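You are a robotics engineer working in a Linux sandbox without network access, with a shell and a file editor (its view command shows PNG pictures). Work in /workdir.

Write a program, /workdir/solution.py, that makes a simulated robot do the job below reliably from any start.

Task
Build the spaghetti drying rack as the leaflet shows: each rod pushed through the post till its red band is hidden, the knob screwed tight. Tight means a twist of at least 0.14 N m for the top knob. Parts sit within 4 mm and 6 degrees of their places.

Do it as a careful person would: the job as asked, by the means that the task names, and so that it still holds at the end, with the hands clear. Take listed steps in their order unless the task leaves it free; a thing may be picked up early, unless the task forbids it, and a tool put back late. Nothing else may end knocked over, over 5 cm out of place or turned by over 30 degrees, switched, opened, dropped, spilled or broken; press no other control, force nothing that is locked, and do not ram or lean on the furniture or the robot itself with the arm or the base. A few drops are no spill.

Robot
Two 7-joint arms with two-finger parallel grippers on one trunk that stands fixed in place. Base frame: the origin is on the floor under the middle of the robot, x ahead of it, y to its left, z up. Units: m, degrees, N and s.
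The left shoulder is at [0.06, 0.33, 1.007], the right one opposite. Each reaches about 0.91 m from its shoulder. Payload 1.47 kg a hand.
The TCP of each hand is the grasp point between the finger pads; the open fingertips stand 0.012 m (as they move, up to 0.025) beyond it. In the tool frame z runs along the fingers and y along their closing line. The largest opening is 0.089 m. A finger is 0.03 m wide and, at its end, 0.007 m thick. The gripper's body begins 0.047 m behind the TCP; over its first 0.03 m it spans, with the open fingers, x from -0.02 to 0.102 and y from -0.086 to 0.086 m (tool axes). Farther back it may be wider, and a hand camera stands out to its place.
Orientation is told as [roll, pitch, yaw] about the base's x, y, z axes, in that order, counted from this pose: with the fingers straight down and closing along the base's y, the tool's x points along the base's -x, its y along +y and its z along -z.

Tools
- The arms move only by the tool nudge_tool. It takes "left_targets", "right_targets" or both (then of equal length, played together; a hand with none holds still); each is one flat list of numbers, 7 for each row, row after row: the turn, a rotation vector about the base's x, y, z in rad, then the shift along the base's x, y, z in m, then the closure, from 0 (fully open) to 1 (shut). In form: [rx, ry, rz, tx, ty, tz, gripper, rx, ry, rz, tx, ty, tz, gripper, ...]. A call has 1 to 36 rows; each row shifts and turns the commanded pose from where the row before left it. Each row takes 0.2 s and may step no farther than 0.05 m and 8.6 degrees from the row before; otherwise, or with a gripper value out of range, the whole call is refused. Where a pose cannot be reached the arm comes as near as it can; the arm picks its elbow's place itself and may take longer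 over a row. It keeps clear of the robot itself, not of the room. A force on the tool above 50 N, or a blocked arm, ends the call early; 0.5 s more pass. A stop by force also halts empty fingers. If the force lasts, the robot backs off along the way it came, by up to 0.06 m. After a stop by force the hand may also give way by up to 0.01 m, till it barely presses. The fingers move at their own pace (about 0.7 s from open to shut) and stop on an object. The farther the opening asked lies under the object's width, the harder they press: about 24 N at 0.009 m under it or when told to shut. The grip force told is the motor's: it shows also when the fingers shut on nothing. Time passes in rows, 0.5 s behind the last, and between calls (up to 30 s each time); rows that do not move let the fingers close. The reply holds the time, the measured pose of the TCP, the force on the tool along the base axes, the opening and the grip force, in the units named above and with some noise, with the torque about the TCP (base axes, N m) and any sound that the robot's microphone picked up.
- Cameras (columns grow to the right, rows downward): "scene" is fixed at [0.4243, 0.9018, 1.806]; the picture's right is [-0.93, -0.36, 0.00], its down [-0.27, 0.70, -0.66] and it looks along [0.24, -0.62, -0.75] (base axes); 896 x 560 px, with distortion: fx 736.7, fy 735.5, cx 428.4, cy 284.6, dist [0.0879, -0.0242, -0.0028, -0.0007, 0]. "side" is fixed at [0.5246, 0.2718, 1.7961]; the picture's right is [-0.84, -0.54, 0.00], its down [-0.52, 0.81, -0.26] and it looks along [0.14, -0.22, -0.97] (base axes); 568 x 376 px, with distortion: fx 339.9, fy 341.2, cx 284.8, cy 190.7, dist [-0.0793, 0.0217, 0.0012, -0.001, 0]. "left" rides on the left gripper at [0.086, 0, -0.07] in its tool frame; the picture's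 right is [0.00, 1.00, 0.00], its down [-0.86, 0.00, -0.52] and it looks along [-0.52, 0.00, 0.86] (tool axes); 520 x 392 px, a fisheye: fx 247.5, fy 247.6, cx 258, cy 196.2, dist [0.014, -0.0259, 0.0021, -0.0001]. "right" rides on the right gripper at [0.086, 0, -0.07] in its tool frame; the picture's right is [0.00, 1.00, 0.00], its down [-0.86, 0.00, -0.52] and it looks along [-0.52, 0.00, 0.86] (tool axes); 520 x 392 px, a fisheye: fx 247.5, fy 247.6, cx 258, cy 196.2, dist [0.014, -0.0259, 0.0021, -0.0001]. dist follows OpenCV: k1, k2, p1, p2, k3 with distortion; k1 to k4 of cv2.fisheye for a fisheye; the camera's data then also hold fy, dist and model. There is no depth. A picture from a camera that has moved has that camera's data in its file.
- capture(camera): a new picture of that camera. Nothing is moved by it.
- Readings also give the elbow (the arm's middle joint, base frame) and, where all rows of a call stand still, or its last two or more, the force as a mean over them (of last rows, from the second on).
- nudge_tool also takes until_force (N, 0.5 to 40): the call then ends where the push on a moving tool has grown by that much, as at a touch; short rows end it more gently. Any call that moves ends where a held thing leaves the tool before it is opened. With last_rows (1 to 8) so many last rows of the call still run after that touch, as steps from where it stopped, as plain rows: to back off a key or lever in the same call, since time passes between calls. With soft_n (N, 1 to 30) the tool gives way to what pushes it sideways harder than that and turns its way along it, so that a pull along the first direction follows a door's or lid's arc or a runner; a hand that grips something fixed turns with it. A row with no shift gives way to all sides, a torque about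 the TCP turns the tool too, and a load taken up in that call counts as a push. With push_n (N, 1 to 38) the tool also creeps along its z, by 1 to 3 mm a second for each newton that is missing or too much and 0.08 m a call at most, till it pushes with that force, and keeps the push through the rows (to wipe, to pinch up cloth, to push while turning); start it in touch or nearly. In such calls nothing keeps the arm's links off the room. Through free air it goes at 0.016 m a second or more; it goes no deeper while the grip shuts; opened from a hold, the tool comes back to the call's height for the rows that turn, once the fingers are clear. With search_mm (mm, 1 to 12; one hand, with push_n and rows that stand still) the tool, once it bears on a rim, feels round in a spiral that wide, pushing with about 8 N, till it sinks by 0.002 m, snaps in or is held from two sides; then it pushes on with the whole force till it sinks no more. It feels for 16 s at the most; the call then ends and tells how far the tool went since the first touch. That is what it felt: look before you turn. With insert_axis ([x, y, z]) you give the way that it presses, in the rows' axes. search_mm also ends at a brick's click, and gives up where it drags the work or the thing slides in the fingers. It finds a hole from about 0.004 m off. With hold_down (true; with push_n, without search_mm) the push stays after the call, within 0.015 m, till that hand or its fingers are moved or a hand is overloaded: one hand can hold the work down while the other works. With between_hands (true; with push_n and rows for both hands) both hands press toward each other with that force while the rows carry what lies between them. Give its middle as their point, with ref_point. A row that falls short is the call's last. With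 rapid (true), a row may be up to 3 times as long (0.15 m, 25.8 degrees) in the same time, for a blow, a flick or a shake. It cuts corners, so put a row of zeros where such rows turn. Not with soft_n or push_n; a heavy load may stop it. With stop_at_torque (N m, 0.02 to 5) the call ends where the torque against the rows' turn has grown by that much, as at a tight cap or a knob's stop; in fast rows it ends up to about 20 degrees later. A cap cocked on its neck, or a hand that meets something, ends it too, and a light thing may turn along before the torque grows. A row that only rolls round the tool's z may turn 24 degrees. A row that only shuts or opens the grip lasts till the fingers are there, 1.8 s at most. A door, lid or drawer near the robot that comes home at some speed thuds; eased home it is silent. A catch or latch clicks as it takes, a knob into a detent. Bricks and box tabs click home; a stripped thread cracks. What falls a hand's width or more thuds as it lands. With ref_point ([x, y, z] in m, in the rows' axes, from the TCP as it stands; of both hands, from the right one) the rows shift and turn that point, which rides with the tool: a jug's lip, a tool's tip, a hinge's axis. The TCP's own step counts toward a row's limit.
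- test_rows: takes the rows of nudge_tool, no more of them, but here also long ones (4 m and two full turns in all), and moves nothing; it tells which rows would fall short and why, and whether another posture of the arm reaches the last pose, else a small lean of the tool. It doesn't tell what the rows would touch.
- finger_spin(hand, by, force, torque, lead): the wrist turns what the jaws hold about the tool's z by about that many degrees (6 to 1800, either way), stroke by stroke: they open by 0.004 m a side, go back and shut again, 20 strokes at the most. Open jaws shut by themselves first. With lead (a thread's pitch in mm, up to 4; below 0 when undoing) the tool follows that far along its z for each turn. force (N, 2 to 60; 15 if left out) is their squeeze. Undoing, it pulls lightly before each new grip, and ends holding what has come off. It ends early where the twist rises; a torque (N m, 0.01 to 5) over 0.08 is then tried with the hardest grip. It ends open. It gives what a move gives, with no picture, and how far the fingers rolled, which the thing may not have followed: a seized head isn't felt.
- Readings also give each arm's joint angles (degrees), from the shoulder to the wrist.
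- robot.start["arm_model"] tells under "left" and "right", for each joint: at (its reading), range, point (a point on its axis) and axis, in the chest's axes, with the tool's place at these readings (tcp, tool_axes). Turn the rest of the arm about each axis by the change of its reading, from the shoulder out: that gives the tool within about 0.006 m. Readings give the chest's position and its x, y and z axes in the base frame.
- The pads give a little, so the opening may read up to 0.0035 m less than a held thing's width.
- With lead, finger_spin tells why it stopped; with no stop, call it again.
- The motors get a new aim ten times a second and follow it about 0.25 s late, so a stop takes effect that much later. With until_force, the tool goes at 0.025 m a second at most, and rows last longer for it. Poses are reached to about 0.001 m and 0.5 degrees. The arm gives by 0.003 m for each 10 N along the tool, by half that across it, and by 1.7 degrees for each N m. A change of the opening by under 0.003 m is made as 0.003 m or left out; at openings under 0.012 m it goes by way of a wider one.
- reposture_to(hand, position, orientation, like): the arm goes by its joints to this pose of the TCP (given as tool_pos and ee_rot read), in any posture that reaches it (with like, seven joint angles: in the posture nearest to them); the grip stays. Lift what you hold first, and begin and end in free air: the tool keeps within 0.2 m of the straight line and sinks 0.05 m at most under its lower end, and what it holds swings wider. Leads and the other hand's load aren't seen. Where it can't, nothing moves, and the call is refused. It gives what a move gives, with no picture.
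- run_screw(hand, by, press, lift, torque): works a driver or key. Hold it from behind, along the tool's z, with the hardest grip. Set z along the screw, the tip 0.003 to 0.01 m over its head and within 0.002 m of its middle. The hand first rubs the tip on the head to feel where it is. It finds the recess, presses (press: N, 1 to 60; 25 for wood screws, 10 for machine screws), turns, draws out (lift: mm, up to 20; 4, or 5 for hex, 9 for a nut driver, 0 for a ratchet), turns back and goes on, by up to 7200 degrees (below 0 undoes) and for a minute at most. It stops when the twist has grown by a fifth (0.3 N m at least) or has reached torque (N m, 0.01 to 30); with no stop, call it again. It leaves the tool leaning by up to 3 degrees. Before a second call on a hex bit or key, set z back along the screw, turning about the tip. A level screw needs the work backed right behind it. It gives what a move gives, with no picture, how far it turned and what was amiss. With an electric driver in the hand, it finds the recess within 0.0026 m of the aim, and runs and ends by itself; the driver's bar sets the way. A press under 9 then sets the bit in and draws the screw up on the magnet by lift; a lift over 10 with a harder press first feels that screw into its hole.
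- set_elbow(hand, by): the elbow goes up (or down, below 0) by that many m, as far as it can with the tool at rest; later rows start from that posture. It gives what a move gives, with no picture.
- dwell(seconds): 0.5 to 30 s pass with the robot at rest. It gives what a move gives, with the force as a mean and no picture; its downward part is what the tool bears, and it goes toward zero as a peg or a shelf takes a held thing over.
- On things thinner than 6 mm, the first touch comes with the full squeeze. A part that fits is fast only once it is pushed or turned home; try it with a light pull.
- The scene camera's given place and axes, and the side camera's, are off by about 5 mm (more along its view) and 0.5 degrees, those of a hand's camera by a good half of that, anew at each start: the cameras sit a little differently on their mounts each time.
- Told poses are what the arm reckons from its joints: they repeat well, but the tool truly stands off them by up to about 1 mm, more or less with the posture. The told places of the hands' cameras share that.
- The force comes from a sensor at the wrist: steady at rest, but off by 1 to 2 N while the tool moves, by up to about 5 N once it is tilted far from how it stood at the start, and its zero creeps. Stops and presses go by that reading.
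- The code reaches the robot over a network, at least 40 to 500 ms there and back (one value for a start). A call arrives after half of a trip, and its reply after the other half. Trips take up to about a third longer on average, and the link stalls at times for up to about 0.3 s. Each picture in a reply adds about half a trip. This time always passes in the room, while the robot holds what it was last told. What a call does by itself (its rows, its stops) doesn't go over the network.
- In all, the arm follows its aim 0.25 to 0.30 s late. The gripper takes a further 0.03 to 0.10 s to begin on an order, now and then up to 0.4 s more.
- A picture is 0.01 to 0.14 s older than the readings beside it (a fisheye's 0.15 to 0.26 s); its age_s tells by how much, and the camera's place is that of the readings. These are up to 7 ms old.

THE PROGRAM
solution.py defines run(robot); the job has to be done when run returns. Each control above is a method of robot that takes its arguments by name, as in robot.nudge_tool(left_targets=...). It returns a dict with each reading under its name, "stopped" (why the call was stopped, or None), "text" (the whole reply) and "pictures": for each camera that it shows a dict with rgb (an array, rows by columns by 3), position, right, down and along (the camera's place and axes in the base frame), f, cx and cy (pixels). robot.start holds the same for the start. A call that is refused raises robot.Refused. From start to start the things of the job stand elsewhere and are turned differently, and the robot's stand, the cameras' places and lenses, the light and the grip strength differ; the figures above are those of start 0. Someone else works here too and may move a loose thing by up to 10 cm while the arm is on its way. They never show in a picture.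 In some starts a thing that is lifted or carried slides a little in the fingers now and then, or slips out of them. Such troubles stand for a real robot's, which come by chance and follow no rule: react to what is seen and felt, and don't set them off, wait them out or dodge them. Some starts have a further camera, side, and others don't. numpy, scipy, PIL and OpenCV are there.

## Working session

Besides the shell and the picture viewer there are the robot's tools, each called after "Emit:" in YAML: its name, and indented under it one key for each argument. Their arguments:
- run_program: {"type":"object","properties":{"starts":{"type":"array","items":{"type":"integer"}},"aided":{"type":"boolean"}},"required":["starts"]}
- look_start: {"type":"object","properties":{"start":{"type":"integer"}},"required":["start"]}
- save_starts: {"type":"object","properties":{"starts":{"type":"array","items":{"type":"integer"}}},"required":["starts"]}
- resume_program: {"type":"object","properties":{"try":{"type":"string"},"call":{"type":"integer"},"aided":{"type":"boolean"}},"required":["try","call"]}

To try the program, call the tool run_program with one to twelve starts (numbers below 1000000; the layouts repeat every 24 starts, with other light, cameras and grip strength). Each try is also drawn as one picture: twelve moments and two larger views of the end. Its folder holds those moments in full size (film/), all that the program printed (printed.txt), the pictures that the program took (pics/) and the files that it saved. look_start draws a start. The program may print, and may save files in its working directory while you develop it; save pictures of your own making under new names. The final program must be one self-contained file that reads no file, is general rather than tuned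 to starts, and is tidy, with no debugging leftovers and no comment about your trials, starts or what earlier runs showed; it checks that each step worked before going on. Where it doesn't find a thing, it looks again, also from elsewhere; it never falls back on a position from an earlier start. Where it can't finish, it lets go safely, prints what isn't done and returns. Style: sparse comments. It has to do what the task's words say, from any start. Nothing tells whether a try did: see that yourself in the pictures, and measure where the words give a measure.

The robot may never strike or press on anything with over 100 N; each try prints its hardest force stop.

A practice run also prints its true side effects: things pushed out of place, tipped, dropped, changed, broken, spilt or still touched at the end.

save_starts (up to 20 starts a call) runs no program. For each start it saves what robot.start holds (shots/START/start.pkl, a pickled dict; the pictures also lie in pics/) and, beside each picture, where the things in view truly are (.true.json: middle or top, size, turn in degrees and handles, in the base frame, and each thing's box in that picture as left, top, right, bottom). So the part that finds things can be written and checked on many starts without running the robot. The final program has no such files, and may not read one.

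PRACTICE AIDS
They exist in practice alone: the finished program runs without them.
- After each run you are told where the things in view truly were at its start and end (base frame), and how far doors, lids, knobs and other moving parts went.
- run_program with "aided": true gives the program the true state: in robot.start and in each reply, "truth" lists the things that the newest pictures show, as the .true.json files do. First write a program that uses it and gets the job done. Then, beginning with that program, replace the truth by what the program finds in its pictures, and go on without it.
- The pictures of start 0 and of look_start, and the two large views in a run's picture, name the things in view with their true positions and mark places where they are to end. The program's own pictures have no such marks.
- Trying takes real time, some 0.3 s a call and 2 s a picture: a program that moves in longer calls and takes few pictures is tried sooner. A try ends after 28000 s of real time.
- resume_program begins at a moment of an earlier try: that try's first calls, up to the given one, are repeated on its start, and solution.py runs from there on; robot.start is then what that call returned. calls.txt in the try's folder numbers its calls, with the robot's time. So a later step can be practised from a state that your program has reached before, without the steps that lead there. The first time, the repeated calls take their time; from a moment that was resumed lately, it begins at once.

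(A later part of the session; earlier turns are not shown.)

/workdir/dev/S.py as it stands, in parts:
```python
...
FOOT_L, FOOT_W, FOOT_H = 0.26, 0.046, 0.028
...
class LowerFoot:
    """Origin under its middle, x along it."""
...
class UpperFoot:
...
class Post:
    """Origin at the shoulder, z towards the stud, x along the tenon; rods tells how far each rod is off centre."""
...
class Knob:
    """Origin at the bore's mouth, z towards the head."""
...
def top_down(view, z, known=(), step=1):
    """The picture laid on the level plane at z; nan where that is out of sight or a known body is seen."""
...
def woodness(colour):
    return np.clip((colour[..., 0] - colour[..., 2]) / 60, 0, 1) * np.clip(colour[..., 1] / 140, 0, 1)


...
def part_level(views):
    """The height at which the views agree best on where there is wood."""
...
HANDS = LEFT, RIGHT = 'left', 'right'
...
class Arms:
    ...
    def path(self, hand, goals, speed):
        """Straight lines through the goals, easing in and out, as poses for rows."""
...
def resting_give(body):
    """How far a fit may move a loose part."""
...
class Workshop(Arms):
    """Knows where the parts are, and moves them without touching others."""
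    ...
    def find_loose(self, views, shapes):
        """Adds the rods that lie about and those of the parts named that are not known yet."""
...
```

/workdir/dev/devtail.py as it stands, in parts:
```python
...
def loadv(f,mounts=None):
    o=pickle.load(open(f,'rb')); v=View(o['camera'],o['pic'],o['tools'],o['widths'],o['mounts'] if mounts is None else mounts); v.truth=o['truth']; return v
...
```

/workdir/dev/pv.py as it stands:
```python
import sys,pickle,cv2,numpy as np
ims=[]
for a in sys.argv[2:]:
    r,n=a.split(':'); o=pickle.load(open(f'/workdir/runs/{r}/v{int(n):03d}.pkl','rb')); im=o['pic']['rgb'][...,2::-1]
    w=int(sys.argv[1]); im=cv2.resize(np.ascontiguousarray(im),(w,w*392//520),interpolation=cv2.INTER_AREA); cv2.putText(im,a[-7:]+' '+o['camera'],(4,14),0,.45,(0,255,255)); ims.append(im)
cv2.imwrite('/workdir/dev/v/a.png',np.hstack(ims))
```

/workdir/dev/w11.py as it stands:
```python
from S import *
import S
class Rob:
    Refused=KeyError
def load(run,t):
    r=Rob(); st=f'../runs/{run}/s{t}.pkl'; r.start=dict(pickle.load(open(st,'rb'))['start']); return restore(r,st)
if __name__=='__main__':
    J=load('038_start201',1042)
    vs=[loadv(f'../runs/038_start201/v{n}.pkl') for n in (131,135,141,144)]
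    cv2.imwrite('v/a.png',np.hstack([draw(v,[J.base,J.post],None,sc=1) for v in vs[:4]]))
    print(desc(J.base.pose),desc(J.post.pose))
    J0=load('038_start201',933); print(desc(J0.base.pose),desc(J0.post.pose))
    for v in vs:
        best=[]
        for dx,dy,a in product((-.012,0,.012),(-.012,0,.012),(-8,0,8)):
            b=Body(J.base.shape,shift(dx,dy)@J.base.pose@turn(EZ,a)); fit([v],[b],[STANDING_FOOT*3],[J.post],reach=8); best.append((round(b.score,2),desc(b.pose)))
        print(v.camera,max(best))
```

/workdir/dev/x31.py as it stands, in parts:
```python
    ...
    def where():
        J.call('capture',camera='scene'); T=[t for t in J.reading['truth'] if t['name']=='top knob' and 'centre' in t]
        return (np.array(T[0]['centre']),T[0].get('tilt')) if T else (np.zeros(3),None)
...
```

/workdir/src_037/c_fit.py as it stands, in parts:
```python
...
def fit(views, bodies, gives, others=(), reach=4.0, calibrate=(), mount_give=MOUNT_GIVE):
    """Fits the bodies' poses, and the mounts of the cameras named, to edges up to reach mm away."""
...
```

View /workdir/runs/043_start218/film.png

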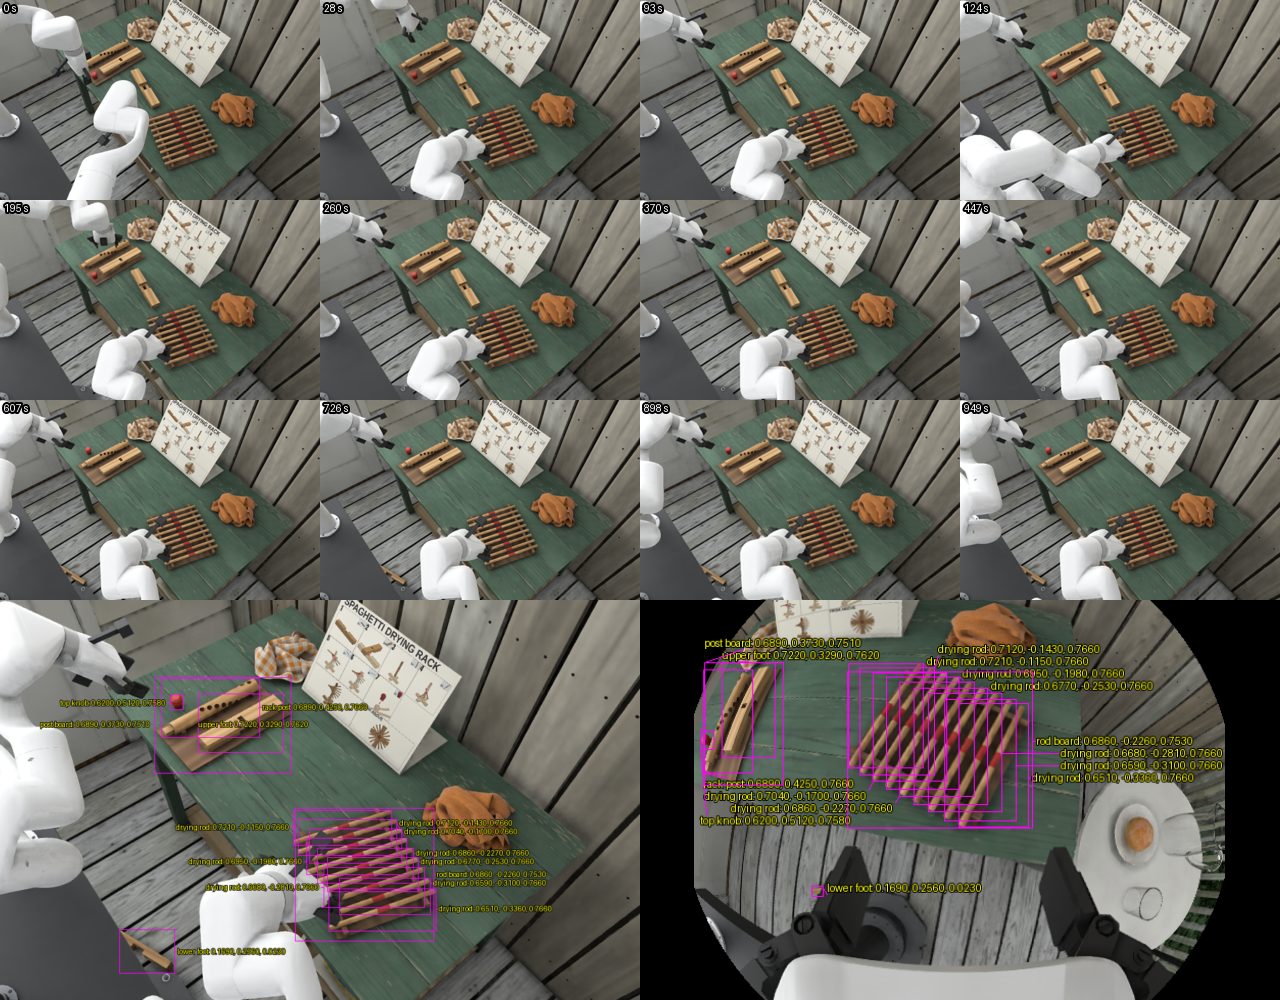

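```bash
cd /workdir && sed -n 59,345p src/g_job.py
```

```text
    def add(self, body):
        if body in self.loose:
            self.loose.remove(body)
        self.built.append(body)
        return body

    def fit_rack(self, views, reach=3):
        """Follows the feet and the post, which has some play in them; one that shows badly goes with the other."""
        before = {body: body.pose for body in (self.base, self.post) if body}
        fit(views, list(before), [STANDING_FOOT, SEATED_POST][:len(before)], self.bodies, reach)
        if self.post and self.base.score < 0.6:
            self.seek_rack(views)
        best = best_of(before)
        for body, pose in before.items():
            if body.score < 0.4:
                body.pose = frame(best.at - before[best][:3, 3]) @ pose if best.score >= 0.4 else pose
        if best.score < 0.4:
            raise Failed('the rack is not where it was')
        if self.post and (self.post.shape.filled == RODS or abs(self.seen_lead()) > 7):
            self.post.pose = self.post.pose @ turn(EZ, -self.seen_lead())

    def seen_lead(self):
        """How far the post seems turned in the feet."""
        return wrap(azimuth(self.post.pose[:3, 0]) - azimuth(self.base.axis), 90)

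    def seek_rack(self, views):
        """Looks for the rack beyond the reach of a fit, in case it has been pushed or leans."""
        base = Body(self.base.shape, self.base.pose)
        slide(views, base, NEARBY, [self.post])
        fit(views, [base], [STANDING_FOOT], [self.post], reach=4)
        if base.score > max(0.6, self.base.score + 0.15):
            seat = upright(base.at + FOOT_H * EZ, azimuth(self.post.pose[:3, 0]))
            lean = twist(np.r_[0, 0, 0, np.cross(EZ, apply(inv(seat), self.post_top())) / POST_H])
            posts = [Body(self.post.shape, pose) for pose in (seat, seat @ lean)]
            for post in posts:
                fit(views, [post], [SEATED_POST], [base], reach=4)
            for body, found in ((self.base, base), (self.post, best_of(posts + [self.post]))):
                body.pose, body.score = found.pose, found.score

    def post_top(self):
        return apply(self.post.pose, POST_H * EZ)

    def rods_in(self):
        return self.post.shape.filled if self.post else 0

    def choose_site(self, movable=(LowerFoot, Knob)):
        """A place where the feet can turn and both hands reach the post."""
        room, inset = self.room(self.parts(movable))
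        distance = norm((GRID - self.chains[LEFT].shoulder)[..., :2], axis=-1)
        cost = (0.5 * distance + 10 * np.maximum(SWEEP + 0.008 - room, 0) + np.maximum(SWEEP + 0.03 - room, 0)
                + 3 * np.maximum(0.11 - inset, 0) + 8 * np.maximum(distance - 0.605, 0) + (inset < 0.06))
        offset, tilt = ROD_GRASPS[0]
        for i in np.argsort(cost[::2, ::2], axis=None)[:400:4]:
            site = GRID[::2, ::2].reshape(-1, 3)[i] + self.table * EZ
            top = site + (FOOT_H + POST_H) * EZ
            threading = hand_at(top - offset * bearing(ROD_HEADING), ROD_HEADING, tilt)
            if self.reaches(LEFT, hand_at(top + 0.07 * EZ, 0)) and self.reaches(RIGHT, threading):
                self.site = site
                return
        raise Failed('there is no room to build the rack')

    def handy(self, point):
        """Whether the left arm gets to a point past the finished rack."""
        way, rack = ((p - self.chains[LEFT].shoulder)[:2] for p in (point, self.base.at if self.base else self.site))
        return norm(np.clip(rack @ way / (way @ way), 0, 1) * way - rack) > SWEEP + 0.06

    def tipping_place(self, knob):
        """A spot, well in from the table's edge, and a heading at which the left hand can tip the knob over."""
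        for inset, heading in product(FROM_EDGE, (0, -40, -80)):
            spots = self.spots(knob, 0.04, self.chains[LEFT].shoulder, (0 * EX, 0.1 * bearing(heading)), inset)
            for spot in spots[:30:3]:
                poses = [knob_hold(spot + 0.0185 * EZ + 0.01 * EX, heading, tilt) for tilt in TIPPING]
                if all(self.can_put(LEFT, knob, pose, 0.06) for pose in poses):
                    return [(spot, heading)]
        return []

    def waiting_places(self, knob):
        """Spots at which the left hand can take the knob later, those well in from the table's edge first."""
        for inset in FROM_EDGE:
            spots = [s for s in self.spots(knob, 0.03, self.chains[LEFT].shoulder, from_edge=inset) if self.handy(s)]
            free = (s for s in spots[:40:2] if self.can_put(LEFT, knob, hand_at(s + (0.01, 0, KNOB_GRIP), 0), 0.056))
            yield from islice(free, 4)

    def knob_moves(self, knob):
        """Ways to pick the knob up and set it down, those that leave it nearest to ready first."""
        lies, moves, bench = abs(knob.axis[2]) < 0.7, [], self.tipping_place(knob)
        headings = sorted(wrap(azimuth(knob.axis) + np.arange(0, 360, 90)), key=abs) if lies else (0, -35, 35, -70, 70)
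        spots = list(self.waiting_places(knob))
        for heading in headings:
            slope = np.degrees(np.arctan2(knob.axis @ bearing(heading), -knob.axis[2]))
            by_ends = abs(knob.axis @ bearing(heading + 90)) > 0.7
            for tip in (0,) if by_ends else (wrap(180 - slope), 90, -90, 0):
                for tilt in (tilt for tilt in (0, *TIPPING, 30, 50) if -31 < tilt + tip < 68):
                    rise = 0 if by_ends else round(-np.cos(np.radians(slope + tip)))
                    grasp = inv(knob.pose) @ knob_hold(knob.middle, heading, tilt)
                    ready = [(spot, end) for spot in spots for end in (0, -40, 40)] if rise == 1 else []
                    halfway = [(spot, end + way) for spot, end in bench for way in ((90, -90) if by_ends else (0,))]
                    for rank, ends in ((2, ready), (rise, halfway * bool(rise < 1 or tip))):
                        places = [knob_hold(spot + 0.0185 * EZ, end, tilt + tip) @ inv(grasp) for spot, end in ends]
                        moves += [(-rank, abs(heading) + abs(tip) / 2, (grasp, 0.06, places))] if places else []
        return [move for *_, move in sorted(moves, key=lambda move: move[:2])]

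    def knob_grasp(self, knob):
        grasps = [inv(knob.pose) @ hand_at(knob.at + KNOB_GRIP * EZ, heading) for heading in (0, -40, 40, -80, 80)]
        return next((grasp for grasp in grasps if self.can_take(LEFT, knob, grasp, 0.056)), None)

    def ready_knob(self):
        """Stands the knob upright where the left hand can take it once the rods are in."""
        for _ in range(6):
            knob = self.part(Knob)
            hand = LEFT if knob.middle[1] > 0 else RIGHT
            self.make_way(hand)
            if self.strained(hand):
                self.go_home(hand)
            views = self.close_views(hand, knob.middle, 2, depth=0.1)
            seen = knob_at(views, knob.middle, [b for b in self.bodies if b is not knob]) if views else knob
            if seen.score < 0.55:
                self.lose(knob)
                raise Failed('the knob is not where it was')
            knob.pose = seen.pose
            if abs(knob.axis[2]) > 0.7:
                knob.pose = frame(knob.middle) @ turn(EX, 0 if knob.axis[2] > 0 else 180) @ shift(z=-KNOB_H / 2)
            if knob.axis[2] > 0.7 and (self.rods_in() or self.handy(knob.at)) and self.knob_grasp(knob) is not None:
                return knob
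            self.carry(knob, self.knob_moves(knob), hand)
        raise Failed('the knob does not stand upright')

    def bring(self, body, grasps, opening, hand, wanted):
        """Lays a long part down at a place where wanted() finds a grasp on it for that hand."""
        near, places = np.array([0.66, 1.2 * HOME[hand][1, 3]]), []
        for yaw in (0, 30, -30, 60, -60, 90, -90):
            level = turn(np.cross(body.axis, EZ), -np.degrees(np.arcsin(body.axis[2])))
            for spot in self.spots(body, 0.04, near, along(bearing(yaw), 0.12, 0.03))[:3]:
                for way in (0,) if isinstance(body.shape, Post) else (0, 180):
                    rot = (turn(EZ, yaw + way - azimuth(body.axis)) @ level @ body.pose)[:3, :3]
                    place = frame(spot + body.shape.rests * EZ, rot) @ shift(z=-body.shape.middle)
                    places.append((norm(spot[:2] - near) + abs(yaw) / 400, place))
        places.sort(key=lambda entry: entry[0])
        places = list(islice((place for _, place in places if wanted(Body(body.shape, place)) is not None), 12))
        self.carry(body, [(grasp, opening, places) for grasp in grasps], hand)

    def lay_lower_foot(self):
        if any(norm((knob.middle - self.site)[:2]) < SWEEP + 0.03 for knob in self.parts(Knob)):
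            self.choose_site(LowerFoot)
        foot = self.part(LowerFoot)
        options = []
        for grasp in foot_grasps(foot):
            places = [upright(self.site, BUILD_YAW + flip) for flip in (0, 180)]
            options.append((grasp, 0.066, sorted(places, key=lambda p: abs(azimuth((p @ grasp)[:3, 0])))))
        hand = self.carry(foot, options)
        fit([self.look(hand)], [foot], [give((4, 4, 1), (0.1, 0.1, 4))], self.bodies, reach=5)
        if foot.score < 0.6:
            self.lose(foot)
            raise Failed('the lower foot does not lie where it should')
        self.base = self.add(foot)

    def lower_in(self, body, seat, depth, point, sight):
        """Lowers a held part by depth into the seat that seat() gives; sight() looks and gives a shift for the aim."""
        hand = body.hand

        def short():
            return body.world(self.tools())[2, 3] - seat()[2, 3]

        for offset in SEARCH:
            self.go(hand, shift(z=depth + 0.006) @ seat() @ inv(body.pose), speed=0.06)
            goal = frame(sight()) @ seat() @ frame(offset) @ inv(body.pose)
            self.go(hand, shift(z=depth + 0.003) @ goal, speed=0.04)
            self.home_in(hand, shift(z=depth + 0.003) @ goal, apply(body.pose, point), within=0.0003, free=-EZ)
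            for force in (6, 14):
                if short() > 0.003:
                    self.feel(hand, (0, 0, -short() - 0.005), force, step=0.002)
            if self.width(hand) < 0.006:
                raise Failed(f'the {body.shape.name} slipped out')
            if short() < 0.35 * depth:
                return
            self.go(hand, shift(z=depth + 0.005 - short()) @ self.tool(hand), speed=0.04)
        raise Failed(f'the {body.shape.name} does not go in')

    def upper_foot_grasp(self, foot):
        return next((g for g in foot_grasps(foot, (0.045, 0.065)) if self.can_take(LEFT, foot, g, 0.062)), None)

    def cross_upper_foot(self):
        foot = self.part(UpperFoot)
        grasp = self.upper_foot_grasp(foot)
        if grasp is None:
            return self.bring(foot, foot_grasps(foot), 0.062, LEFT, self.upper_foot_grasp)
        self.make_way(LEFT)
        self.take(LEFT, foot, [grasp], 0.062)
        flip = min((90, -90), key=lambda a: abs(azimuth((self.base.pose @ turn(EZ, a) @ grasp)[:3, 0])))

        def seat():
            return self.base.pose @ turn(EZ, flip)

        def sight():
            views = [self.look(LEFT)]
            self.check_hold(foot, views)
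            self.fit_rack(views, reach=2)
            return np.zeros(3)

        self.travel(LEFT, shift(z=0.05) @ seat() @ inv(foot.pose))
        self.fit_rack([self.look(LEFT)], reach=5)
        self.lower_in(foot, seat, FOOT_H / 2, (0, 0, 0), sight)
        self.let_go(foot)
        self.go(LEFT, shift(z=0.08) @ self.aim[LEFT], speed=0.12)
        self.loose.remove(foot)
        if not self.see_cross([self.look(LEFT)]):
            self.lost.append(foot.middle)
            raise Failed('the feet are not joined')

    def see_cross(self, views):
        cross = Body(Cross(), self.base.pose)
        fit(views, [cross], [STANDING_FOOT], reach=3)
        if cross.score > 0.72:
            self.base, self.built = cross, [cross]
        return self.base is cross

    def turn_cross(self, degrees):
        """Turns the joined feet on the table by the upper one."""
        grasps = [self.base.pose @ turn(EZ, a) @ hand_at((-0.05, 0, FOOT_H - 0.002), 0) for a in (90, -90)]
        start = min(grasps, key=lambda g: abs(wrap(azimuth(g[:3, 0]) + degrees / 2 + 20)))
        self.make_way(LEFT)
        self.grip(LEFT, 0.066)
        self.travel(LEFT, shift(z=0.05) @ start)
        self.feel(LEFT, (0, 0, -0.05), 4)
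        self.grip(LEFT)
        turns = [turn(EZ, a, self.base.at) for a in np.linspace(0, degrees, int(abs(degrees) / 4) + 2)[1:]]
        self.play(LEFT, [t @ start for t in turns + turns[-1:] * 2])
        self.base.pose = turns[-1] @ self.base.pose
        self.grip(LEFT, 0.066)
        self.go(LEFT, shift(z=0.08) @ self.aim[LEFT], speed=0.12)
        self.fit_rack([self.look(LEFT)], reach=8)

    def post_grasp(self, post):
        grasps = [axis_grasp(post, height, 1, 0, 0.01) for height in (0.12, 0.1, 0.08) if abs(azimuth(post.axis)) < 100]
        return next((grasp for grasp in grasps if self.can_take(LEFT, post, grasp, 0.056)), None)

    def stand_post(self):
        post = self.part(Post)
        grasp = self.post_grasp(post)
        if grasp is None:
            grasps = [axis_grasp(post, 0.14 - sense * offset, sense, tilt, 0.012)
                      for offset in (0, 0.06) for tilt in (0, 25, 45) for sense in (1, -1)]
            return self.bring(post, grasps, 0.056, LEFT, self.post_grasp)
        need = wrap(BUILD_YAW - 90 - azimuth((self.base.pose @ grasp)[:3, 2]), 180)
        if abs(need) > 22:
            return self.turn_cross(need)
        self.make_way(LEFT)
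        self.take(LEFT, post, [grasp], 0.056)
        flip = min((0, 180), key=lambda a: abs(azimuth((self.base.pose @ turn(EZ, a) @ grasp)[:3, 2]) + 45))

        def seat():
            return self.base.pose @ shift(z=FOOT_H) @ turn(EZ, flip)

        def both_views():
            return reconcile([self.look(hand) for hand in HANDS], [self.base, post], [STANDING_FOOT, HELD])

        def sight():
            self.travel(RIGHT, beside)
            views = both_views()
            self.check_hold(post, views)
            self.fit_rack(views, reach=2)
            flanking = [view for sides in FLANKS for view in self.close_views(RIGHT, seat()[:3, 3], 1, sides=sides)]
            return tenon_error(views[1:] + flanking, post, self.base) * (1, 1, 0)

        beside = hand_at(self.base.at + 0.075 * EZ - 0.14 * bearing(50), 50, 68)
        self.travel(LEFT, shift(z=0.065) @ seat() @ inv(post.pose))
        self.travel(RIGHT, beside)
        self.fit_rack(both_views(), reach=5)
        self.lower_in(post, seat, TENON_H, (0, 0, -TENON_H), sight)
        self.let_go(post)
        self.grip(LEFT, 0.07)
        self.withdraw(LEFT)
        views = both_views()
        self.fit_rack(views, reach=5)
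        self.loose.remove(post)
        seen = self.see_post(views)
        if not seen:
            self.loose.append(post)
            raise Failed('the post does not stand in the feet')
        for hand in (RIGHT, LEFT):
            self.go_home(hand)

    def see_post(self, views):
        seat = self.base.pose @ shift(z=FOOT_H)
        post = Body(Post(seated=True), seat)
        fit(views, [post], [give((1, 1, 3), (1.5, 1.5, 3))], [self.base], reach=5)
        if post.score > 0.55 and angle(post.axis, EZ) < 4 and norm(post.at - seat[:3, 3]) < 0.004:
```

```bash
cd /workdir && sed -n 1,138p src/d_find.py; cd dev; python3 pv.py 400 043_start218:1 043_start218:2 043_start218:3 043_start218:4 043_start218:5 043_start218:6 043_start218:7 043_start218:8 043_start218:9 043_start218:10
```

```text
# ---------------------------------------------------------------- finding the parts

CELL = 0.003
GRID = np.stack(np.meshgrid(np.arange(0.35, 1.1, CELL), np.arange(-0.75, 0.75, CELL), 0, indexing='ij'), -1)[:, :, 0]
YAWS = range(0, 180, 3)


def top_down(view, z, known=(), step=1):
    """The picture laid on the level plane at z; nan where that is out of sight or a known body is seen."""
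    points, coarse = GRID[::step, ::step] + z * EZ, GRID[::4, ::4] + z * EZ
    px = view.project(points)
    covered = first_hit(coarse.reshape(-1, 3), view.pose[:3, 3], view.solids + solids_of(known, view.tools)) < np.inf
    covered = cv2.resize(covered.reshape(coarse.shape[:2]).astype(np.float32), points.shape[1::-1])
    return np.where((view.inside(px) & (covered < 0.2))[..., None], view.sample(px), np.nan).astype(np.float32)


def woodness(colour):
    return np.clip((colour[..., 0] - colour[..., 2]) / 60, 0, 1) * np.clip(colour[..., 1] / 140, 0, 1)


def redness(colour):
    return np.clip(3 * (colour[..., 0] - 2 * colour[..., 1] + colour[..., 2]) / (colour.sum(-1) + 30), 0, 1)


def agreed(views, z, quality, known=()):
    """How much of a quality the plane at z has in all the views that show it."""
    return np.nan_to_num(np.fmin.reduce([quality(top_down(view, z, known)) for view in views]))


def part_level(views):
    """The height at which the views agree best on where there is wood."""
    def agreement(z):
        maps = np.array([woodness(top_down(view, z, step=2)) for view in views]) ** 2
        maps = maps[:, np.isfinite(maps).sum(0) >= 2]
        return np.nanmin(maps, 0).sum() / np.nanmax(maps, 0).sum()
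    coarse = max(np.arange(0.62, 0.9, 0.02), key=agreement)
    return max(coarse + np.arange(-0.015, 0.016, 0.005), key=agreement)


def bare_table(views, z):
    """The cells at which some view shows the table's green."""
    ahead = (abs(GRID[..., 0] - 0.7) < 0.2) & (abs(GRID[..., 1]) < 0.6)
    bare = np.zeros(GRID.shape[:2], bool)
    for view in views:
        colour = top_down(view, z)
        green = (colour[..., 1] - colour[..., 0]) / (colour.sum(-1) + 10)
        bare |= green > max(np.nanpercentile(np.r_[green[ahead], 0], 90) - 0.045, 0.02)
    bare = cv2.morphologyEx(cv2.medianBlur(bare.astype(np.uint8), 5), cv2.MORPH_CLOSE, np.ones((5, 5)))
    return bare > 0


def footprint(body, margin):
    """The cells under a body."""
    cells = np.zeros(GRID.shape[:2], bool)
    for at, half in placed(body.pose, UpperFoot.solids if isinstance(body.shape, LowerFoot) else body.shape.solids):
        cells |= (abs(apply(inv(at), GRID + at[2, 3] * EZ)) < half + margin).all(-1)
    return cells


def bar_scores(image, length, width, margin, yaws=YAWS):
    """For each yaw and cell, how much brighter a rectangle there is than its border."""
    r = np.arange(-int(length / 2 / CELL) - 8, int(length / 2 / CELL) + 9) * CELL
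    offsets, scores = np.stack(np.meshgrid(r, r, 0, indexing='ij'), -1)[:, :, 0], []
    for yaw in yaws:
        u, v = abs(offsets @ bearing(yaw)) - length / 2, abs(offsets @ bearing(yaw + 90)) - width / 2
        inner = np.clip(0.5 - np.maximum(u, v) / CELL, 0, 1)
        sides, ends = (u < 0) & (v > CELL / 2) & (v < margin), (v < 0) & (u > CELL / 2) & (u < margin)
        kernel = inner / inner.sum() - 0.7 * sides / sides.sum() - 0.3 * ends / ends.sum()
        scores.append(cv2.filter2D(image, -1, kernel))
    return np.array(scores)


def peaks(scores, length, width, count, least):
    """The best places and yaws, each more than a length or a width from the others."""
    best, which = scores.max(0), scores.argmax(0)
    for _ in range(count):
        i = np.unravel_index(best.argmax(), best.shape)
        if best[i] < least:
            return
        yaw, away = YAWS[which[i]], GRID - GRID[i]
        best[(abs(away @ bearing(yaw)) < length) & (abs(away @ bearing(yaw + 90)) < width)] = -1
        yield GRID[i], yaw


def best_of(bodies):
    return max(bodies, key=lambda body: body.score, default=None)


def foot_at(views, shape, point, yaw, known):
    foot = Body(shape, upright(point - FOOT_H * EZ, yaw))
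    fit(views, [foot], [give((12, 12, 8), (0.5, 3, 5))], known, reach=10)
    slide(views, foot, along(EX, 0.03), known)
    fit(views, [foot], [give(6, (1, 3, 3))], known)
    return foot


def post_at(views, point, yaw, known):
    """Tries the post both ways round and at every roll."""
    line = Body(Post([0] * RODS), lying(point, yaw) @ shift(z=-0.13))
    fit(views, [line], [give((12, 8, 12), (3, 5, 12))], known, reach=10)
    ways = [line.pose, line.pose @ turn(EY, 180, (0, 0, 0.13))]
    posts = [Body(Post(), way @ turn(EZ, roll)) for way in ways for roll in range(-90, 90, 15)]
    post = max(posts, key=lambda body: slide(views, body, along(EZ, 0.05), known))
    fit(views, [post], [give(4, (2, 2, 10))], known)
    return post


def knob_at(views, point, known):
    """Tries the knob standing, on its head and on its side."""
    middle = shift(z=-KNOB_H / 2)
    ways = [frame(point), frame(point) @ turn(EX, 180)] + [lying(point, yaw) for yaw in range(0, 360, 30)]
    knobs = [Body(Knob(), way @ middle) for way in ways]
    for knob in knobs:
        fit(views, [knob], [give(8, (8, 8, 0.1))], known, reach=8)
    return best_of(knobs)


def find_bars(views, table, shapes, known):
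    """Finds the feet and the post; a shape that is not seen is left out."""
    level, candidates, found = table + FOOT_H, [], []
    wood = cv2.morphologyEx(agreed(views, level, woodness, known), cv2.MORPH_CLOSE, np.ones((5, 5)))
    for point, yaw in peaks(bar_scores(wood, 0.27, 0.041, 0.012), 0.16, 0.03, 8, 0.1):
        point = point + level * EZ
        for shape in shapes:
            if isinstance(shape, Post):
                candidates.append(post_at(views, point, yaw, known))
            else:
                candidates += [foot_at(views, shape, point, yaw + turned, known)
                               for turned in ((0, 90) if isinstance(shape, Cross) else (0,))]
    for body in sorted(candidates, key=lambda body: -body.score):
        taken = any(body.shape.name == other.shape.name or same_place(body, other) for other in found)
        if body.score > 0.5 and not taken:
            found.append(body)
    return found
```

View /workdir/dev/v/a.png

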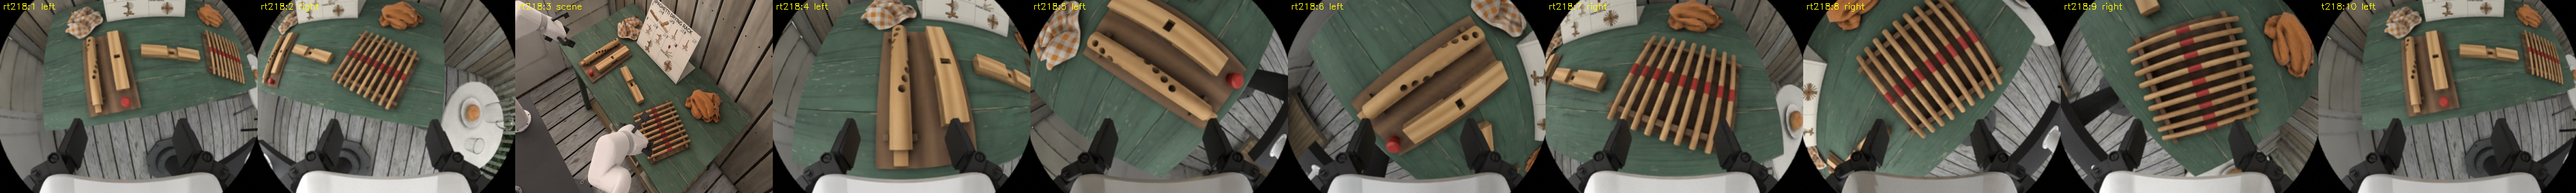

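```bash
cd /workdir && sed -n 1,150p src/c_fit.py; sed -n 1,30p dev/devtail.py; ls dev/*.py | tr '\n' ' '
```

```text
# ---------------------------------------------------------------- pictures and model fitting

class Body:
    """A shape with its pose: in the base frame, or in the tool frame of the hand that holds it."""

    def __init__(self, shape, pose, hand=None):
        self.shape, self.pose, self.hand = shape, pose, hand
        self.score = 0.0

    def world(self, tools):
        return self.pose if self.hand is None else tools[self.hand] @ self.pose

    def solids(self, tools):
        return placed(self.world(tools), self.shape.solids)

    def pivot(self):
        """The frame, on the body, in which fits move it: its own, or the pads' if it is held."""
        return np.eye(4) if self.hand is None else inv(self.pose) @ shift(z=0.018)

    @property
    def at(self):
        return self.pose[:3, 3]

    @property
    def middle(self):
        return apply(self.pose, (0, 0, self.shape.middle))

    @property
    def axis(self):
        return self.pose[:3, :3] @ self.shape.axis


def solids_of(bodies, tools):
    return [solid for body in bodies for solid in body.solids(tools)]


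class View:
    def __init__(self, camera, picture, tools, widths, mounts):
        self.camera, self.tools, self.widths, self.mounts = camera, tools, widths, mounts
        self.rgb = np.ascontiguousarray(picture['rgb'][..., :3])
        self.focal = np.array([picture['f'], picture.get('fy', picture['f'])])
        self.centre = np.array([picture['cx'], picture['cy']])
        self.dist = np.r_[picture.get('dist', []), np.zeros(5)]
        self.fisheye = picture.get('model') == 'fisheye'
        axes = np.array([picture['right'], picture['down'], picture['along']]).T
        self.told = frame(picture['position'], Rotation.from_matrix(axes).as_matrix())
        self.solids = [(at, half + 0.002) for h in tools
                       for at, half in placed(tools[h], gripper_solids(widths[h]) + [HAND_CAMERA] * (h != camera))]
        self.image = self.rgb.astype(np.float32) * np.float32(170 / max(np.percentile(self.rgb[..., 0], 92), 60))

    @property
    def pose(self):
        return self.told @ twist(self.mounts.get(self.camera, np.zeros(6)))

    def lens(self, points):
        x, y, z = np.moveaxis(points, -1, 0)
        k = self.dist
        if self.fisheye:
            r = np.maximum(np.hypot(x, y), 1e-9)
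            t = np.arctan2(r, z)
            t2 = np.minimum(t * t, 2.0)
            s = t * (1 + t2 * (k[0] + t2 * (k[1] + t2 * (k[2] + t2 * k[3])))) / r
            u, v = x * s, y * s
        else:
            x, y = x / np.maximum(z, 1e-3), y / np.maximum(z, 1e-3)
            r2 = np.minimum(x * x + y * y, 2.0)
            s = 1 + r2 * (k[0] + r2 * (k[1] + r2 * k[4]))
            u = x * s + 2 * k[2] * x * y + k[3] * (r2 + 2 * x * x)
            v = y * s + k[2] * (r2 + 2 * y * y) + 2 * k[3] * x * y
        return np.stack([u, v], -1) * self.focal + self.centre

    def project(self, points):
        return self.lens(apply(inv(self.pose), points))

    def inside(self, px, margin=4):
        size = np.array(self.rgb.shape[1::-1])
        ok = ((px > margin) & (px < size - 1 - margin)).all(-1)
        return ok & (norm(px - self.centre, axis=-1) < 0.49 * size[0] - margin) if self.fisheye else ok

    def sample(self, px):
        px = px.astype(np.float32)
        return cv2.remap(self.image, px[..., 0], px[..., 1], cv2.INTER_CUBIC, borderMode=cv2.BORDER_REPLICATE)

    def edge_offsets(self, px, normal, colour, reach):
        """Offset along each normal to the best edge of the expected kind, and that edge's strength."""
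        span = np.ceil(reach.max()) + 2
        s = np.arange(-span, span + 0.01, 0.5)
        line = px[:, None] + s[:, None] * normal[:, None]
        along = normal[:, None, ::-1] * (-1, 1)
        profile = sum(self.sample(line + o * along) for o in (-1, 0, 1)) / 3
        slope, s = profile[:, 3:] - profile[:, :-3], (s[3:] + s[:-3]) / 2
        size = norm(slope, axis=2)
        falls = (slope * colour[:, None]).sum(2) <= -0.04 * size * norm(colour, axis=1)[:, None]
        peaks = (size[:, 1:-1] >= size[:, 2:]) & (size[:, 1:-1] >= size[:, :-2]) & falls[:, 1:-1]
        far = abs(s[1:-1]) / reach[:, None]
        merit = np.sqrt(size[:, 1:-1]) * peaks * np.exp(-0.5 * far ** 2) * (far < 1.4)
        rows, best = np.arange(len(px)), merit.argmax(1) + 1
        a, b, c = size[rows, best - 1], size[rows, best], size[rows, best + 1]
        offset = s[best] + np.clip(0.25 * (a - c) / np.minimum(a - 2 * b + c, -1e-6), -0.25, 0.25)
        return offset, b * (merit.max(1) > 0)


def trace(view, body, scene):
    """The body's visible edges: points in the camera's frame, colours, normals in the picture, slopes, worths."""
    world, camera = body.world(view.tools), view.pose
    local, eye = inv(camera) @ world, camera[:3, 3]
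    edges = body.shape.edges(inv(local)[:3, 3])
    edges = edges[view.inside(view.lens(apply(local, edges[:, :3])))]
    points = apply(world, edges[:, :3])
    alike = first_hit(points, eye, solids_of([b for b in scene if b.shape.colour == body.shape.colour], view.tools))
    unlike = view.solids + solids_of([b for b in scene if b.shape.colour != body.shape.colour], view.tools)
    visible = (alike > 0.995) & ~hidden(points, eye, unlike)
    edges = edges[visible]
    faint = np.isfinite(alike[visible]) & (edges[:, 9:] == body.shape.colour).all(1)
    edges[faint, 9:] = ANY
    seen = moved(edges, local)
    px = view.lens(seen[:, :3])
    slopes = np.stack([(view.lens(seen[:, :3] + 1e-5 * e) - px) / 1e-5 for e in np.eye(3)], -1)
    normal = unit(np.einsum('nij,nj->ni', slopes, seen[:, 3:6]))[:, ::-1] * (-1, 1)
    normal *= np.where(np.einsum('ni,nij,nj->n', normal, slopes, seen[:, 6:9]) < 0, -1, 1)[:, None]
    gradient = np.einsum('ni,nij->nj', normal, slopes)
    return seen[:, :3], edges[:, 9:], normal, gradient, np.where(faint, 0.25, 1.0)


def measure(view, body, scene, reach):
    """For the body's visible edges: pixel errors, search ranges, strengths, worths, and slopes for twists."""
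    points, colour, normal, gradient, worth = trace(view, body, scene)
    if not len(points):
        return *np.zeros((4, 0)), *np.zeros((2, 0, 6))
    ranges = np.clip(np.hypot(reach * 1e-3 * norm(gradient, axis=1), 1.3), 0, 24)
    offset, strength = view.edge_offsets(view.lens(points), normal, colour, ranges)
    pivot = inv(view.pose) @ body.world(view.tools) @ body.pivot()
    own = gradient @ pivot[:3, :3]
    return (offset, ranges, np.clip((strength - 5) / 15, 0, 1), worth,
            np.hstack([own, np.cross(apply(inv(pivot), points), own)]),
            -np.hstack([gradient, np.cross(points, gradient)]))


def contrasts(view, body, shifts, others):
    """For each shift of the body, in its own axes, how clearly the colour falls off at each of its edges."""
    points, colour, normal, *_ = trace(view, body, [body] + [b for b in others if b is not body])
    if not len(points):
        return np.zeros((len(shifts), 1))
    px = view.lens(points + (shifts @ (inv(view.pose) @ body.world(view.tools))[:3, :3].T)[:, None])
    return np.tanh(((view.sample(px - 1.5 * normal) - view.sample(px + 1.5 * normal)) * colour).sum(2) / 40)


def slide(views, body, shifts, others=()):
    """Moves the body by the one of these shifts at which its edges show best."""

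# ======== dev helpers
import pickle, time, os
np.set_printoptions(precision=4, suppress=True, linewidth=170)
def draw(view, bodies, name, others=(), sc=2):
    im = cv2.resize(view.rgb[:, :, ::-1], None, fx=sc, fy=sc, interpolation=cv2.INTER_CUBIC)
    cam = view.pose
    solids = view.solids + [(b.world(view.tools) @ at, half) for b in list(bodies)+list(others) for at, half in b.shape.solids]
    for b in bodies:
        w = b.world(view.tools); e = b.shape.edges(apply(inv(w), cam[:3, 3])); P = apply(w, e[:, :3]); h = hidden(P, cam[:3, 3], solids)
        for u, hh in zip(view.project(P), h):
            if not hh and abs(u).max()<3000:
                c=np.round(u * sc + (sc-1)/2).astype(int)
                if sc>1: cv2.circle(im, tuple(c), 1, (255, 255, 0), -1)
                elif 0<=c[0]<im.shape[1] and 0<=c[1]<im.shape[0]: im[c[1],c[0]]=(255,255,0)
    if name: cv2.imwrite(name, im)
    return im
def desc(T):
    return f"p{np.round(T[:3,3]*1000,1)} xaz{azimuth(T[:3,0]):.1f} z{np.round(T[:3,2],3)}"
def rel(T):
    v=untwist(T); return f"{np.round(v[:3]*1000,1)}mm {np.round(np.degrees(v[3:]),1)}deg"
def st(A,h,t=''):
    r=A.reading; print(f"{t} t{r['time_s']} {r[h+'_tool_pos']} {r[h+'_ee_rot']} F{r[h+'_contact_force']} T{r[h+'_wrist_torque']} w{r[h+'_width']} g{r[h+'_gripper_force']}", 'STOP' if A.stopped else '')
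_look=Arms.look; _call=Arms.call; _n=[0,0]
def look(self,camera):
    n=_n[1]; v=_look(self,camera); _n[0]+=1; self.truth=self.reading.get('truth'); v.n=_n[0]
    if _n[1]>n+1: print(f'  v{v.n} took {_n[1]-n} pictures')
    pickle.dump(dict(camera=camera,pic=self.reading['pictures'][camera],tools=v.tools,widths=v.widths,truth=self.truth,mounts=dict(self.mounts)),open(f'v{_n[0]:03d}.pkl','wb'))
    return v
def call(self,control,**kw):
dev/S.py dev/base.py dev/c1.py dev/c2.py dev/cam.py dev/crop.py dev/devtail.py dev/empty.py dev/j1.py dev/k1.py dev/kin.py dev/meas.py dev/mont.py dev/pv.py dev/rods.py dev/show.py dev/t1.py dev/t10.py dev/t11.py dev/t2.py dev/t3.py dev/t4.py dev/t5.py dev/t50.py dev/t51.py dev/t52.py dev/t53.py dev/t54.py dev/t6.py dev/t7.py dev/t8.py dev/t9.py dev/truth.py dev/tv.py dev/w1.py dev/w10.py dev/w11.py dev/w12.py dev/w13.py dev/w14.py dev/w15.py dev/w16.py dev/w17.py dev/w2.py dev/w3.py dev/w4.py dev/w5.py dev/w6.py dev/w7.py dev/w8.py dev/w9.py dev/x1.py dev/x2.py dev/x20.py dev/x21.py dev/x22.py dev/x3.py dev/x30.py dev/x31.py dev/x32.py dev/x33.py dev/x34.py dev/x35.py dev/x4.py dev/x5.py dev/x6.py dev/x7.py dev/x8.py dev/x9.py dev/y1.py dev/y2.py dev/y3.py dev/y4.py dev/y5.py dev/y6.py dev/y7.py dev/y8.py dev/y9.py dev/z1.py dev/z10.py dev/z11.py dev/z2.py dev/z3.py dev/z4.py dev/z5.py dev/z6.py dev/z7.py dev/z8.py dev/z9.py 
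```

```bash
cd /workdir && sed -n 150,205p src/c_fit.py; grep -n "def loadv" -A5 dev/devtail.py; cd dev; cat > w18.py <<'E'
from w11 import *
import sys
run=sys.argv[1]; first=int(sys.argv[2]) if len(sys.argv)>2 else 1
def ld(n,m):
    v=loadv(f'../runs/{run}/v{n:03d}.pkl'); v.mounts=m; return v
m={c:np.zeros(6) for c in ('left','right','scene')}
vs=[ld(n,m) for n in range(first,first+9)]
print([v.camera for v in vs])
W=Workshop.__new__(Workshop); W.loose=[];W.built=[]
def show(t): print(t,[(b.shape.name[:3],round(b.score,2),np.round(b.middle*1000).astype(int).tolist()) for b in W.loose],{k:np.round(np.r_[v[:3]*1000,np.degrees(v[3:])],1).tolist() for k,v in m.items() if k!='scene'})
views,scene=vs[:2],vs[2]
W.table=part_level(views+[scene])-FOOT_H; print('table',W.table)
W.find_loose(views,[LowerFoot(),UpperFoot(),Post()]); show('first')
views+=vs[3:]
for reach in (10,4):
    fit(views, W.loose, [3 * resting_give(b) for b in W.loose], reach=reach, calibrate=HANDS); show(reach)
W.loose=[]
W.find_loose(views, [LowerFoot(), UpperFoot(), Post(), Knob()]); show('second')
fit(views, W.loose, [resting_give(b) for b in W.loose], reach=3, calibrate=HANDS); show('end')
E
time python3 w18.py 043_start218
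```

```text
    """Moves the body by the one of these shifts at which its edges show best."""
    merit = sum(contrasts(view, body, shifts, others).sum(1) for view in views)
    body.pose = body.pose @ frame(shifts[merit.argmax()])
    return merit.max()


def along(axis, span, step=0.002):
    return np.outer(np.arange(-span, span + step / 2, step), axis)


def give(mm, degrees):
    """How far a fit may move a body along and about its own axes."""
    return np.r_[np.broadcast_to(mm, 3) * 1e-3, np.radians(np.broadcast_to(degrees, 3))]


MOUNT_GIVE, ARM_GIVE = give(3, 0.35), give((2.5, 0.3, 0.3), 0.05)


def fit(views, bodies, gives, others=(), reach=4.0, calibrate=(), mount_give=MOUNT_GIVE):
    """Fits the bodies' poses, and the mounts of the cameras named, to edges up to reach mm away."""
    sigma = np.concatenate(list(gives) + [mount_give] * len(calibrate))
    scene, mounts = list(bodies) + [b for b in others if b not in bodies], views[0].mounts
    state = np.concatenate([np.zeros(6 * len(bodies))] + [mounts[c] for c in calibrate])
    for reach in (reach, 0.7 * reach, 0.45 * reach, min(0.25 * reach, 1.5), 0.6):
        found = []
        for i, body in enumerate(bodies):
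            for view in views:
                *numbers, own, camera = measure(view, body, scene, reach)
                rows = np.zeros((len(own), len(sigma) // 6, 6))
                rows[:, i] = own
                if view.camera in calibrate:
                    rows[:, len(bodies) + calibrate.index(view.camera)] = camera
                found.append((*numbers, np.full(len(own), i), rows.reshape(len(own), len(sigma))))
        error, ranges, strength, worth, owner, slopes = map(np.concatenate, zip(*found))
        change = np.zeros(len(sigma))
        for scale in (1.0, 0.7, 0.5, 0.35, 0.35):
            w = strength * worth / (1 + ((error - slopes @ change) / (scale * ranges)) ** 2) ** 2
            information = slopes.T @ (w[:, None] * slopes) + np.diag(sigma ** -2.0)
            change = np.linalg.solve(information, slopes.T @ (w * error) - state / sigma ** 2)
        state = state + change
        for body, step in zip(bodies, change.reshape(-1, 6)):
            body.pose = body.pose @ body.pivot() @ twist(step) @ inv(body.pivot())
        mounts.update(zip(calibrate, state.reshape(-1, 6)[len(bodies):]))
    good = worth * np.sqrt(strength) * np.exp(-0.5 * ((error - slopes @ change) / (0.6 * ranges)) ** 2)
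    for i, body in enumerate(bodies):
        body.score = float(good[owner == i].sum() / max(worth[owner == i].sum(), 20))


def reconcile(views, bodies, gives):
    """Shifts the last view sideways until all agree on the bodies, since an arm stands a little off its told pose."""
    drift = {views[-1].camera: np.zeros(6)}
    for view in views:
        view.told, view.mounts = view.pose, drift
    copies = [Body(body.shape, body.pose, body.hand) for body in bodies]
    fit(views, copies, gives, reach=5, calibrate=tuple(drift), mount_give=ARM_GIVE)
    return views
38:def loadv(f,mounts=None):
39-    o=pickle.load(open(f,'rb')); v=View(o['camera'],o['pic'],o['tools'],o['widths'],o['mounts'] if mounts is None else mounts); v.truth=o['truth']; return v
40-def tru(A,name):
41-    return [t for t in (A.truth or []) if t['name']==name and 'centre' in t]
42-def trs(A,*names):
43-    print('   truth',[(t['name'],t['centre'],t.get('yaw'),t.get('tilt')) for n in names for t in tru(A,n)])
['left', 'right', 'scene', 'left', 'left', 'left', 'right', 'right', 'right']
table 0.7820000000000001
first [('rod', 0.76, [636, -331, 801]), ('rod', 0.74, [676, -206, 799]), ('rod', 0.73, [660, -256, 800]), ('rod', 0.74, [652, -281, 799]), ('rod', 0.7, [668, -232, 799]), ('rod', 0.8, [684, -178, 794]), ('rod', 0.82, [703, -84, 799]), ('rod', 0.84, [696, -111, 798]), ('rod', 0.82, [689, -138, 797]), ('rod', 0.76, [663, -213, 799]), ('rod', 0.76, [654, -240, 798]), ('pos', 0.6, [685, 421, 773])] {'left': [0.0, 0.0, 0.0, 0.0, 0.0, 0.0], 'right': [0.0, 0.0, 0.0, 0.0, 0.0, 0.0]}
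10 [('rod', 0.46, [649, -329, 774]), ('rod', 0.59, [690, -194, 777]), ('rod', 0.48, [663, -271, 780]), ('rod', 0.58, [655, -300, 776]), ('rod', 0.3, [666, -240, 793]), ('rod', 0.61, [698, -168, 777]), ('rod', 0.2, [701, -77, 803]), ('rod', 0.46, [702, -118, 790]), ('rod', 0.53, [700, -140, 778]), ('rod', 0.47, [675, -219, 778]), ('rod', 0.54, [667, -243, 783]), ('pos', 0.87, [688, 424, 768])] {'left': [-1.5, -0.5, -1.0, -0.1, -0.1, 0.1], 'right': [-2.7, -0.4, -1.1, 0.6, -0.1, -0.2]}
4 [('rod', 0.9, [651, -336, 766]), ('rod', 0.93, [695, -198, 766]), ('rod', 0.92, [669, -281, 766]), ('rod', 0.93, [660, -310, 766]), ('rod', 0.93, [678, -253, 766]), ('rod', 0.93, [704, -170, 766]), ('rod', 0.19, [700, -76, 802]), ('rod', 0.94, [722, -115, 766]), ('rod', 0.94, [713, -143, 766]), ('rod', 0.93, [686, -227, 766]), ('rod', 0.93, [678, -253, 766]), ('pos', 0.83, [688, 424, 768])] {'left': [-1.1, -1.0, -0.2, -0.2, -0.2, 0.1], 'right': [1.5, -2.2, -4.9, 0.0, 0.1, -0.1]}
  knob_at 0.40 mid [ 0.669 -0.265  0.777] axis [ 0.31  0.92 -0.23]
second [('rod', 0.82, [679, -250, 778]), ('rod', 0.95, [695, -198, 766]), ('rod', 0.96, [669, -281, 767]), ('rod', 0.96, [704, -170, 766]), ('rod', 0.96, [686, -227, 766]), ('rod', 0.95, [660, -310, 767]), ('rod', 0.96, [713, -143, 766]), ('rod', 0.98, [722, -115, 766]), ('rod', 0.96, [651, -336, 766]), ('upp', 0.9, [723, 329, 763]), ('pos', 0.83, [688, 424, 767])] {'left': [-1.1, -1.0, -0.2, -0.2, -0.2, 0.1], 'right': [1.5, -2.2, -4.9, 0.0, 0.1, -0.1]}
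end [('rod', 0.92, [678, -253, 767]), ('rod', 0.93, [695, -198, 766]), ('rod', 0.92, [669, -281, 767]), ('rod', 0.93, [704, -170, 766]), ('rod', 0.93, [686, -227, 766]), ('rod', 0.92, [660, -310, 766]), ('rod', 0.94, [713, -143, 766]), ('rod', 0.92, [722, -115, 766]), ('rod', 0.89, [651, -336, 767]), ('upp', 0.93, [723, 329, 762]), ('pos', 0.84, [688, 424, 767])] {'left': [-1.2, -1.1, 0.3, -0.2, -0.2, 0.1], 'right': [1.7, -2.2, -5.1, 0.0, 0.0, -0.1]}
real	0m29.563s
user	0m30.746s
sys	0m0.531s
```

```bash
cd /workdir/dev && cat > w19.py <<'E'
from w11 import *
import glob,sys
runs={}
for d in sorted(glob.glob('../runs/0[34]*_start*')):
    if os.path.exists(d+'/v003.pkl'): runs[d.split('_')[-1]]=d
Z=np.arange(0.62, 0.9, 0.02)
def curve(views,z,blur):
    out=[]
    raw=[woodness(top_down(view, z, step=2)) for view in views]
    for b in blur:
        maps=[]
        for m in raw:
            if b:
                k=np.isfinite(m); m=np.where(k,cv2.blur(np.nan_to_num(m)**2,(b,b)),np.nan)
            else: m=m**2
            maps.append(m)
        maps=np.array(maps); maps = maps[:, np.isfinite(maps).sum(0) >= 2]
        out.append(np.nanmin(maps, 0).sum() / np.nanmax(maps, 0).sum())
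    return out
for s,d in sorted(runs.items()):
    m={c:np.zeros(6) for c in ('left','right','scene')}
    try: vs=[loadv(f'{d}/v{n:03d}.pkl',m) for n in (1,2,3)]
    except Exception as e: continue
    if [v.camera for v in vs]!=['left','right','scene']: continue
    c=np.array([curve(vs,z,(0,5,9)) for z in Z])
    far=abs(Z-.77)>.025
    print(s,np.round(Z[c.argmax(0)],2),np.round(c[~far].max(0)/c[far].max(0),2),flush=True)
E
timeout 560 python3 w19.py > /tmp/w19.txt; wc -l /tmp/w19.txt; python3 - <<'E'
import re,numpy as np
R=[(l.split()[0],[float(x) for x in re.findall(r'\d+\.\d*',l)]) for l in open('/tmp/w19.txt')]
A=np.array([r[1] for r in R]); print(A[:,3:].min(0),np.median(A[:,3:],0)); 
for j in range(3): print(np.unique(A[:,j],return_counts=True))
for r in R:
    if min(r[1][3:])<1.1: print(r)
E
```

```text
54 /tmp/w19.txt
[0.87 1.01 1.  ] [1.45  1.365 1.24 ]
(array([0.76, 0.78, 0.8 , 0.82]), array([19, 33,  1,  1]))
(array([0.76, 0.78]), array([17, 37]))
(array([0.76, 0.78]), array([13, 41]))
('start138', [0.8, 0.78, 0.78, 0.98, 1.34, 1.21])
('start201', [0.78, 0.76, 0.78, 1.08, 1.27, 1.16])
('start218', [0.82, 0.78, 0.78, 0.87, 1.01, 1.0])
```

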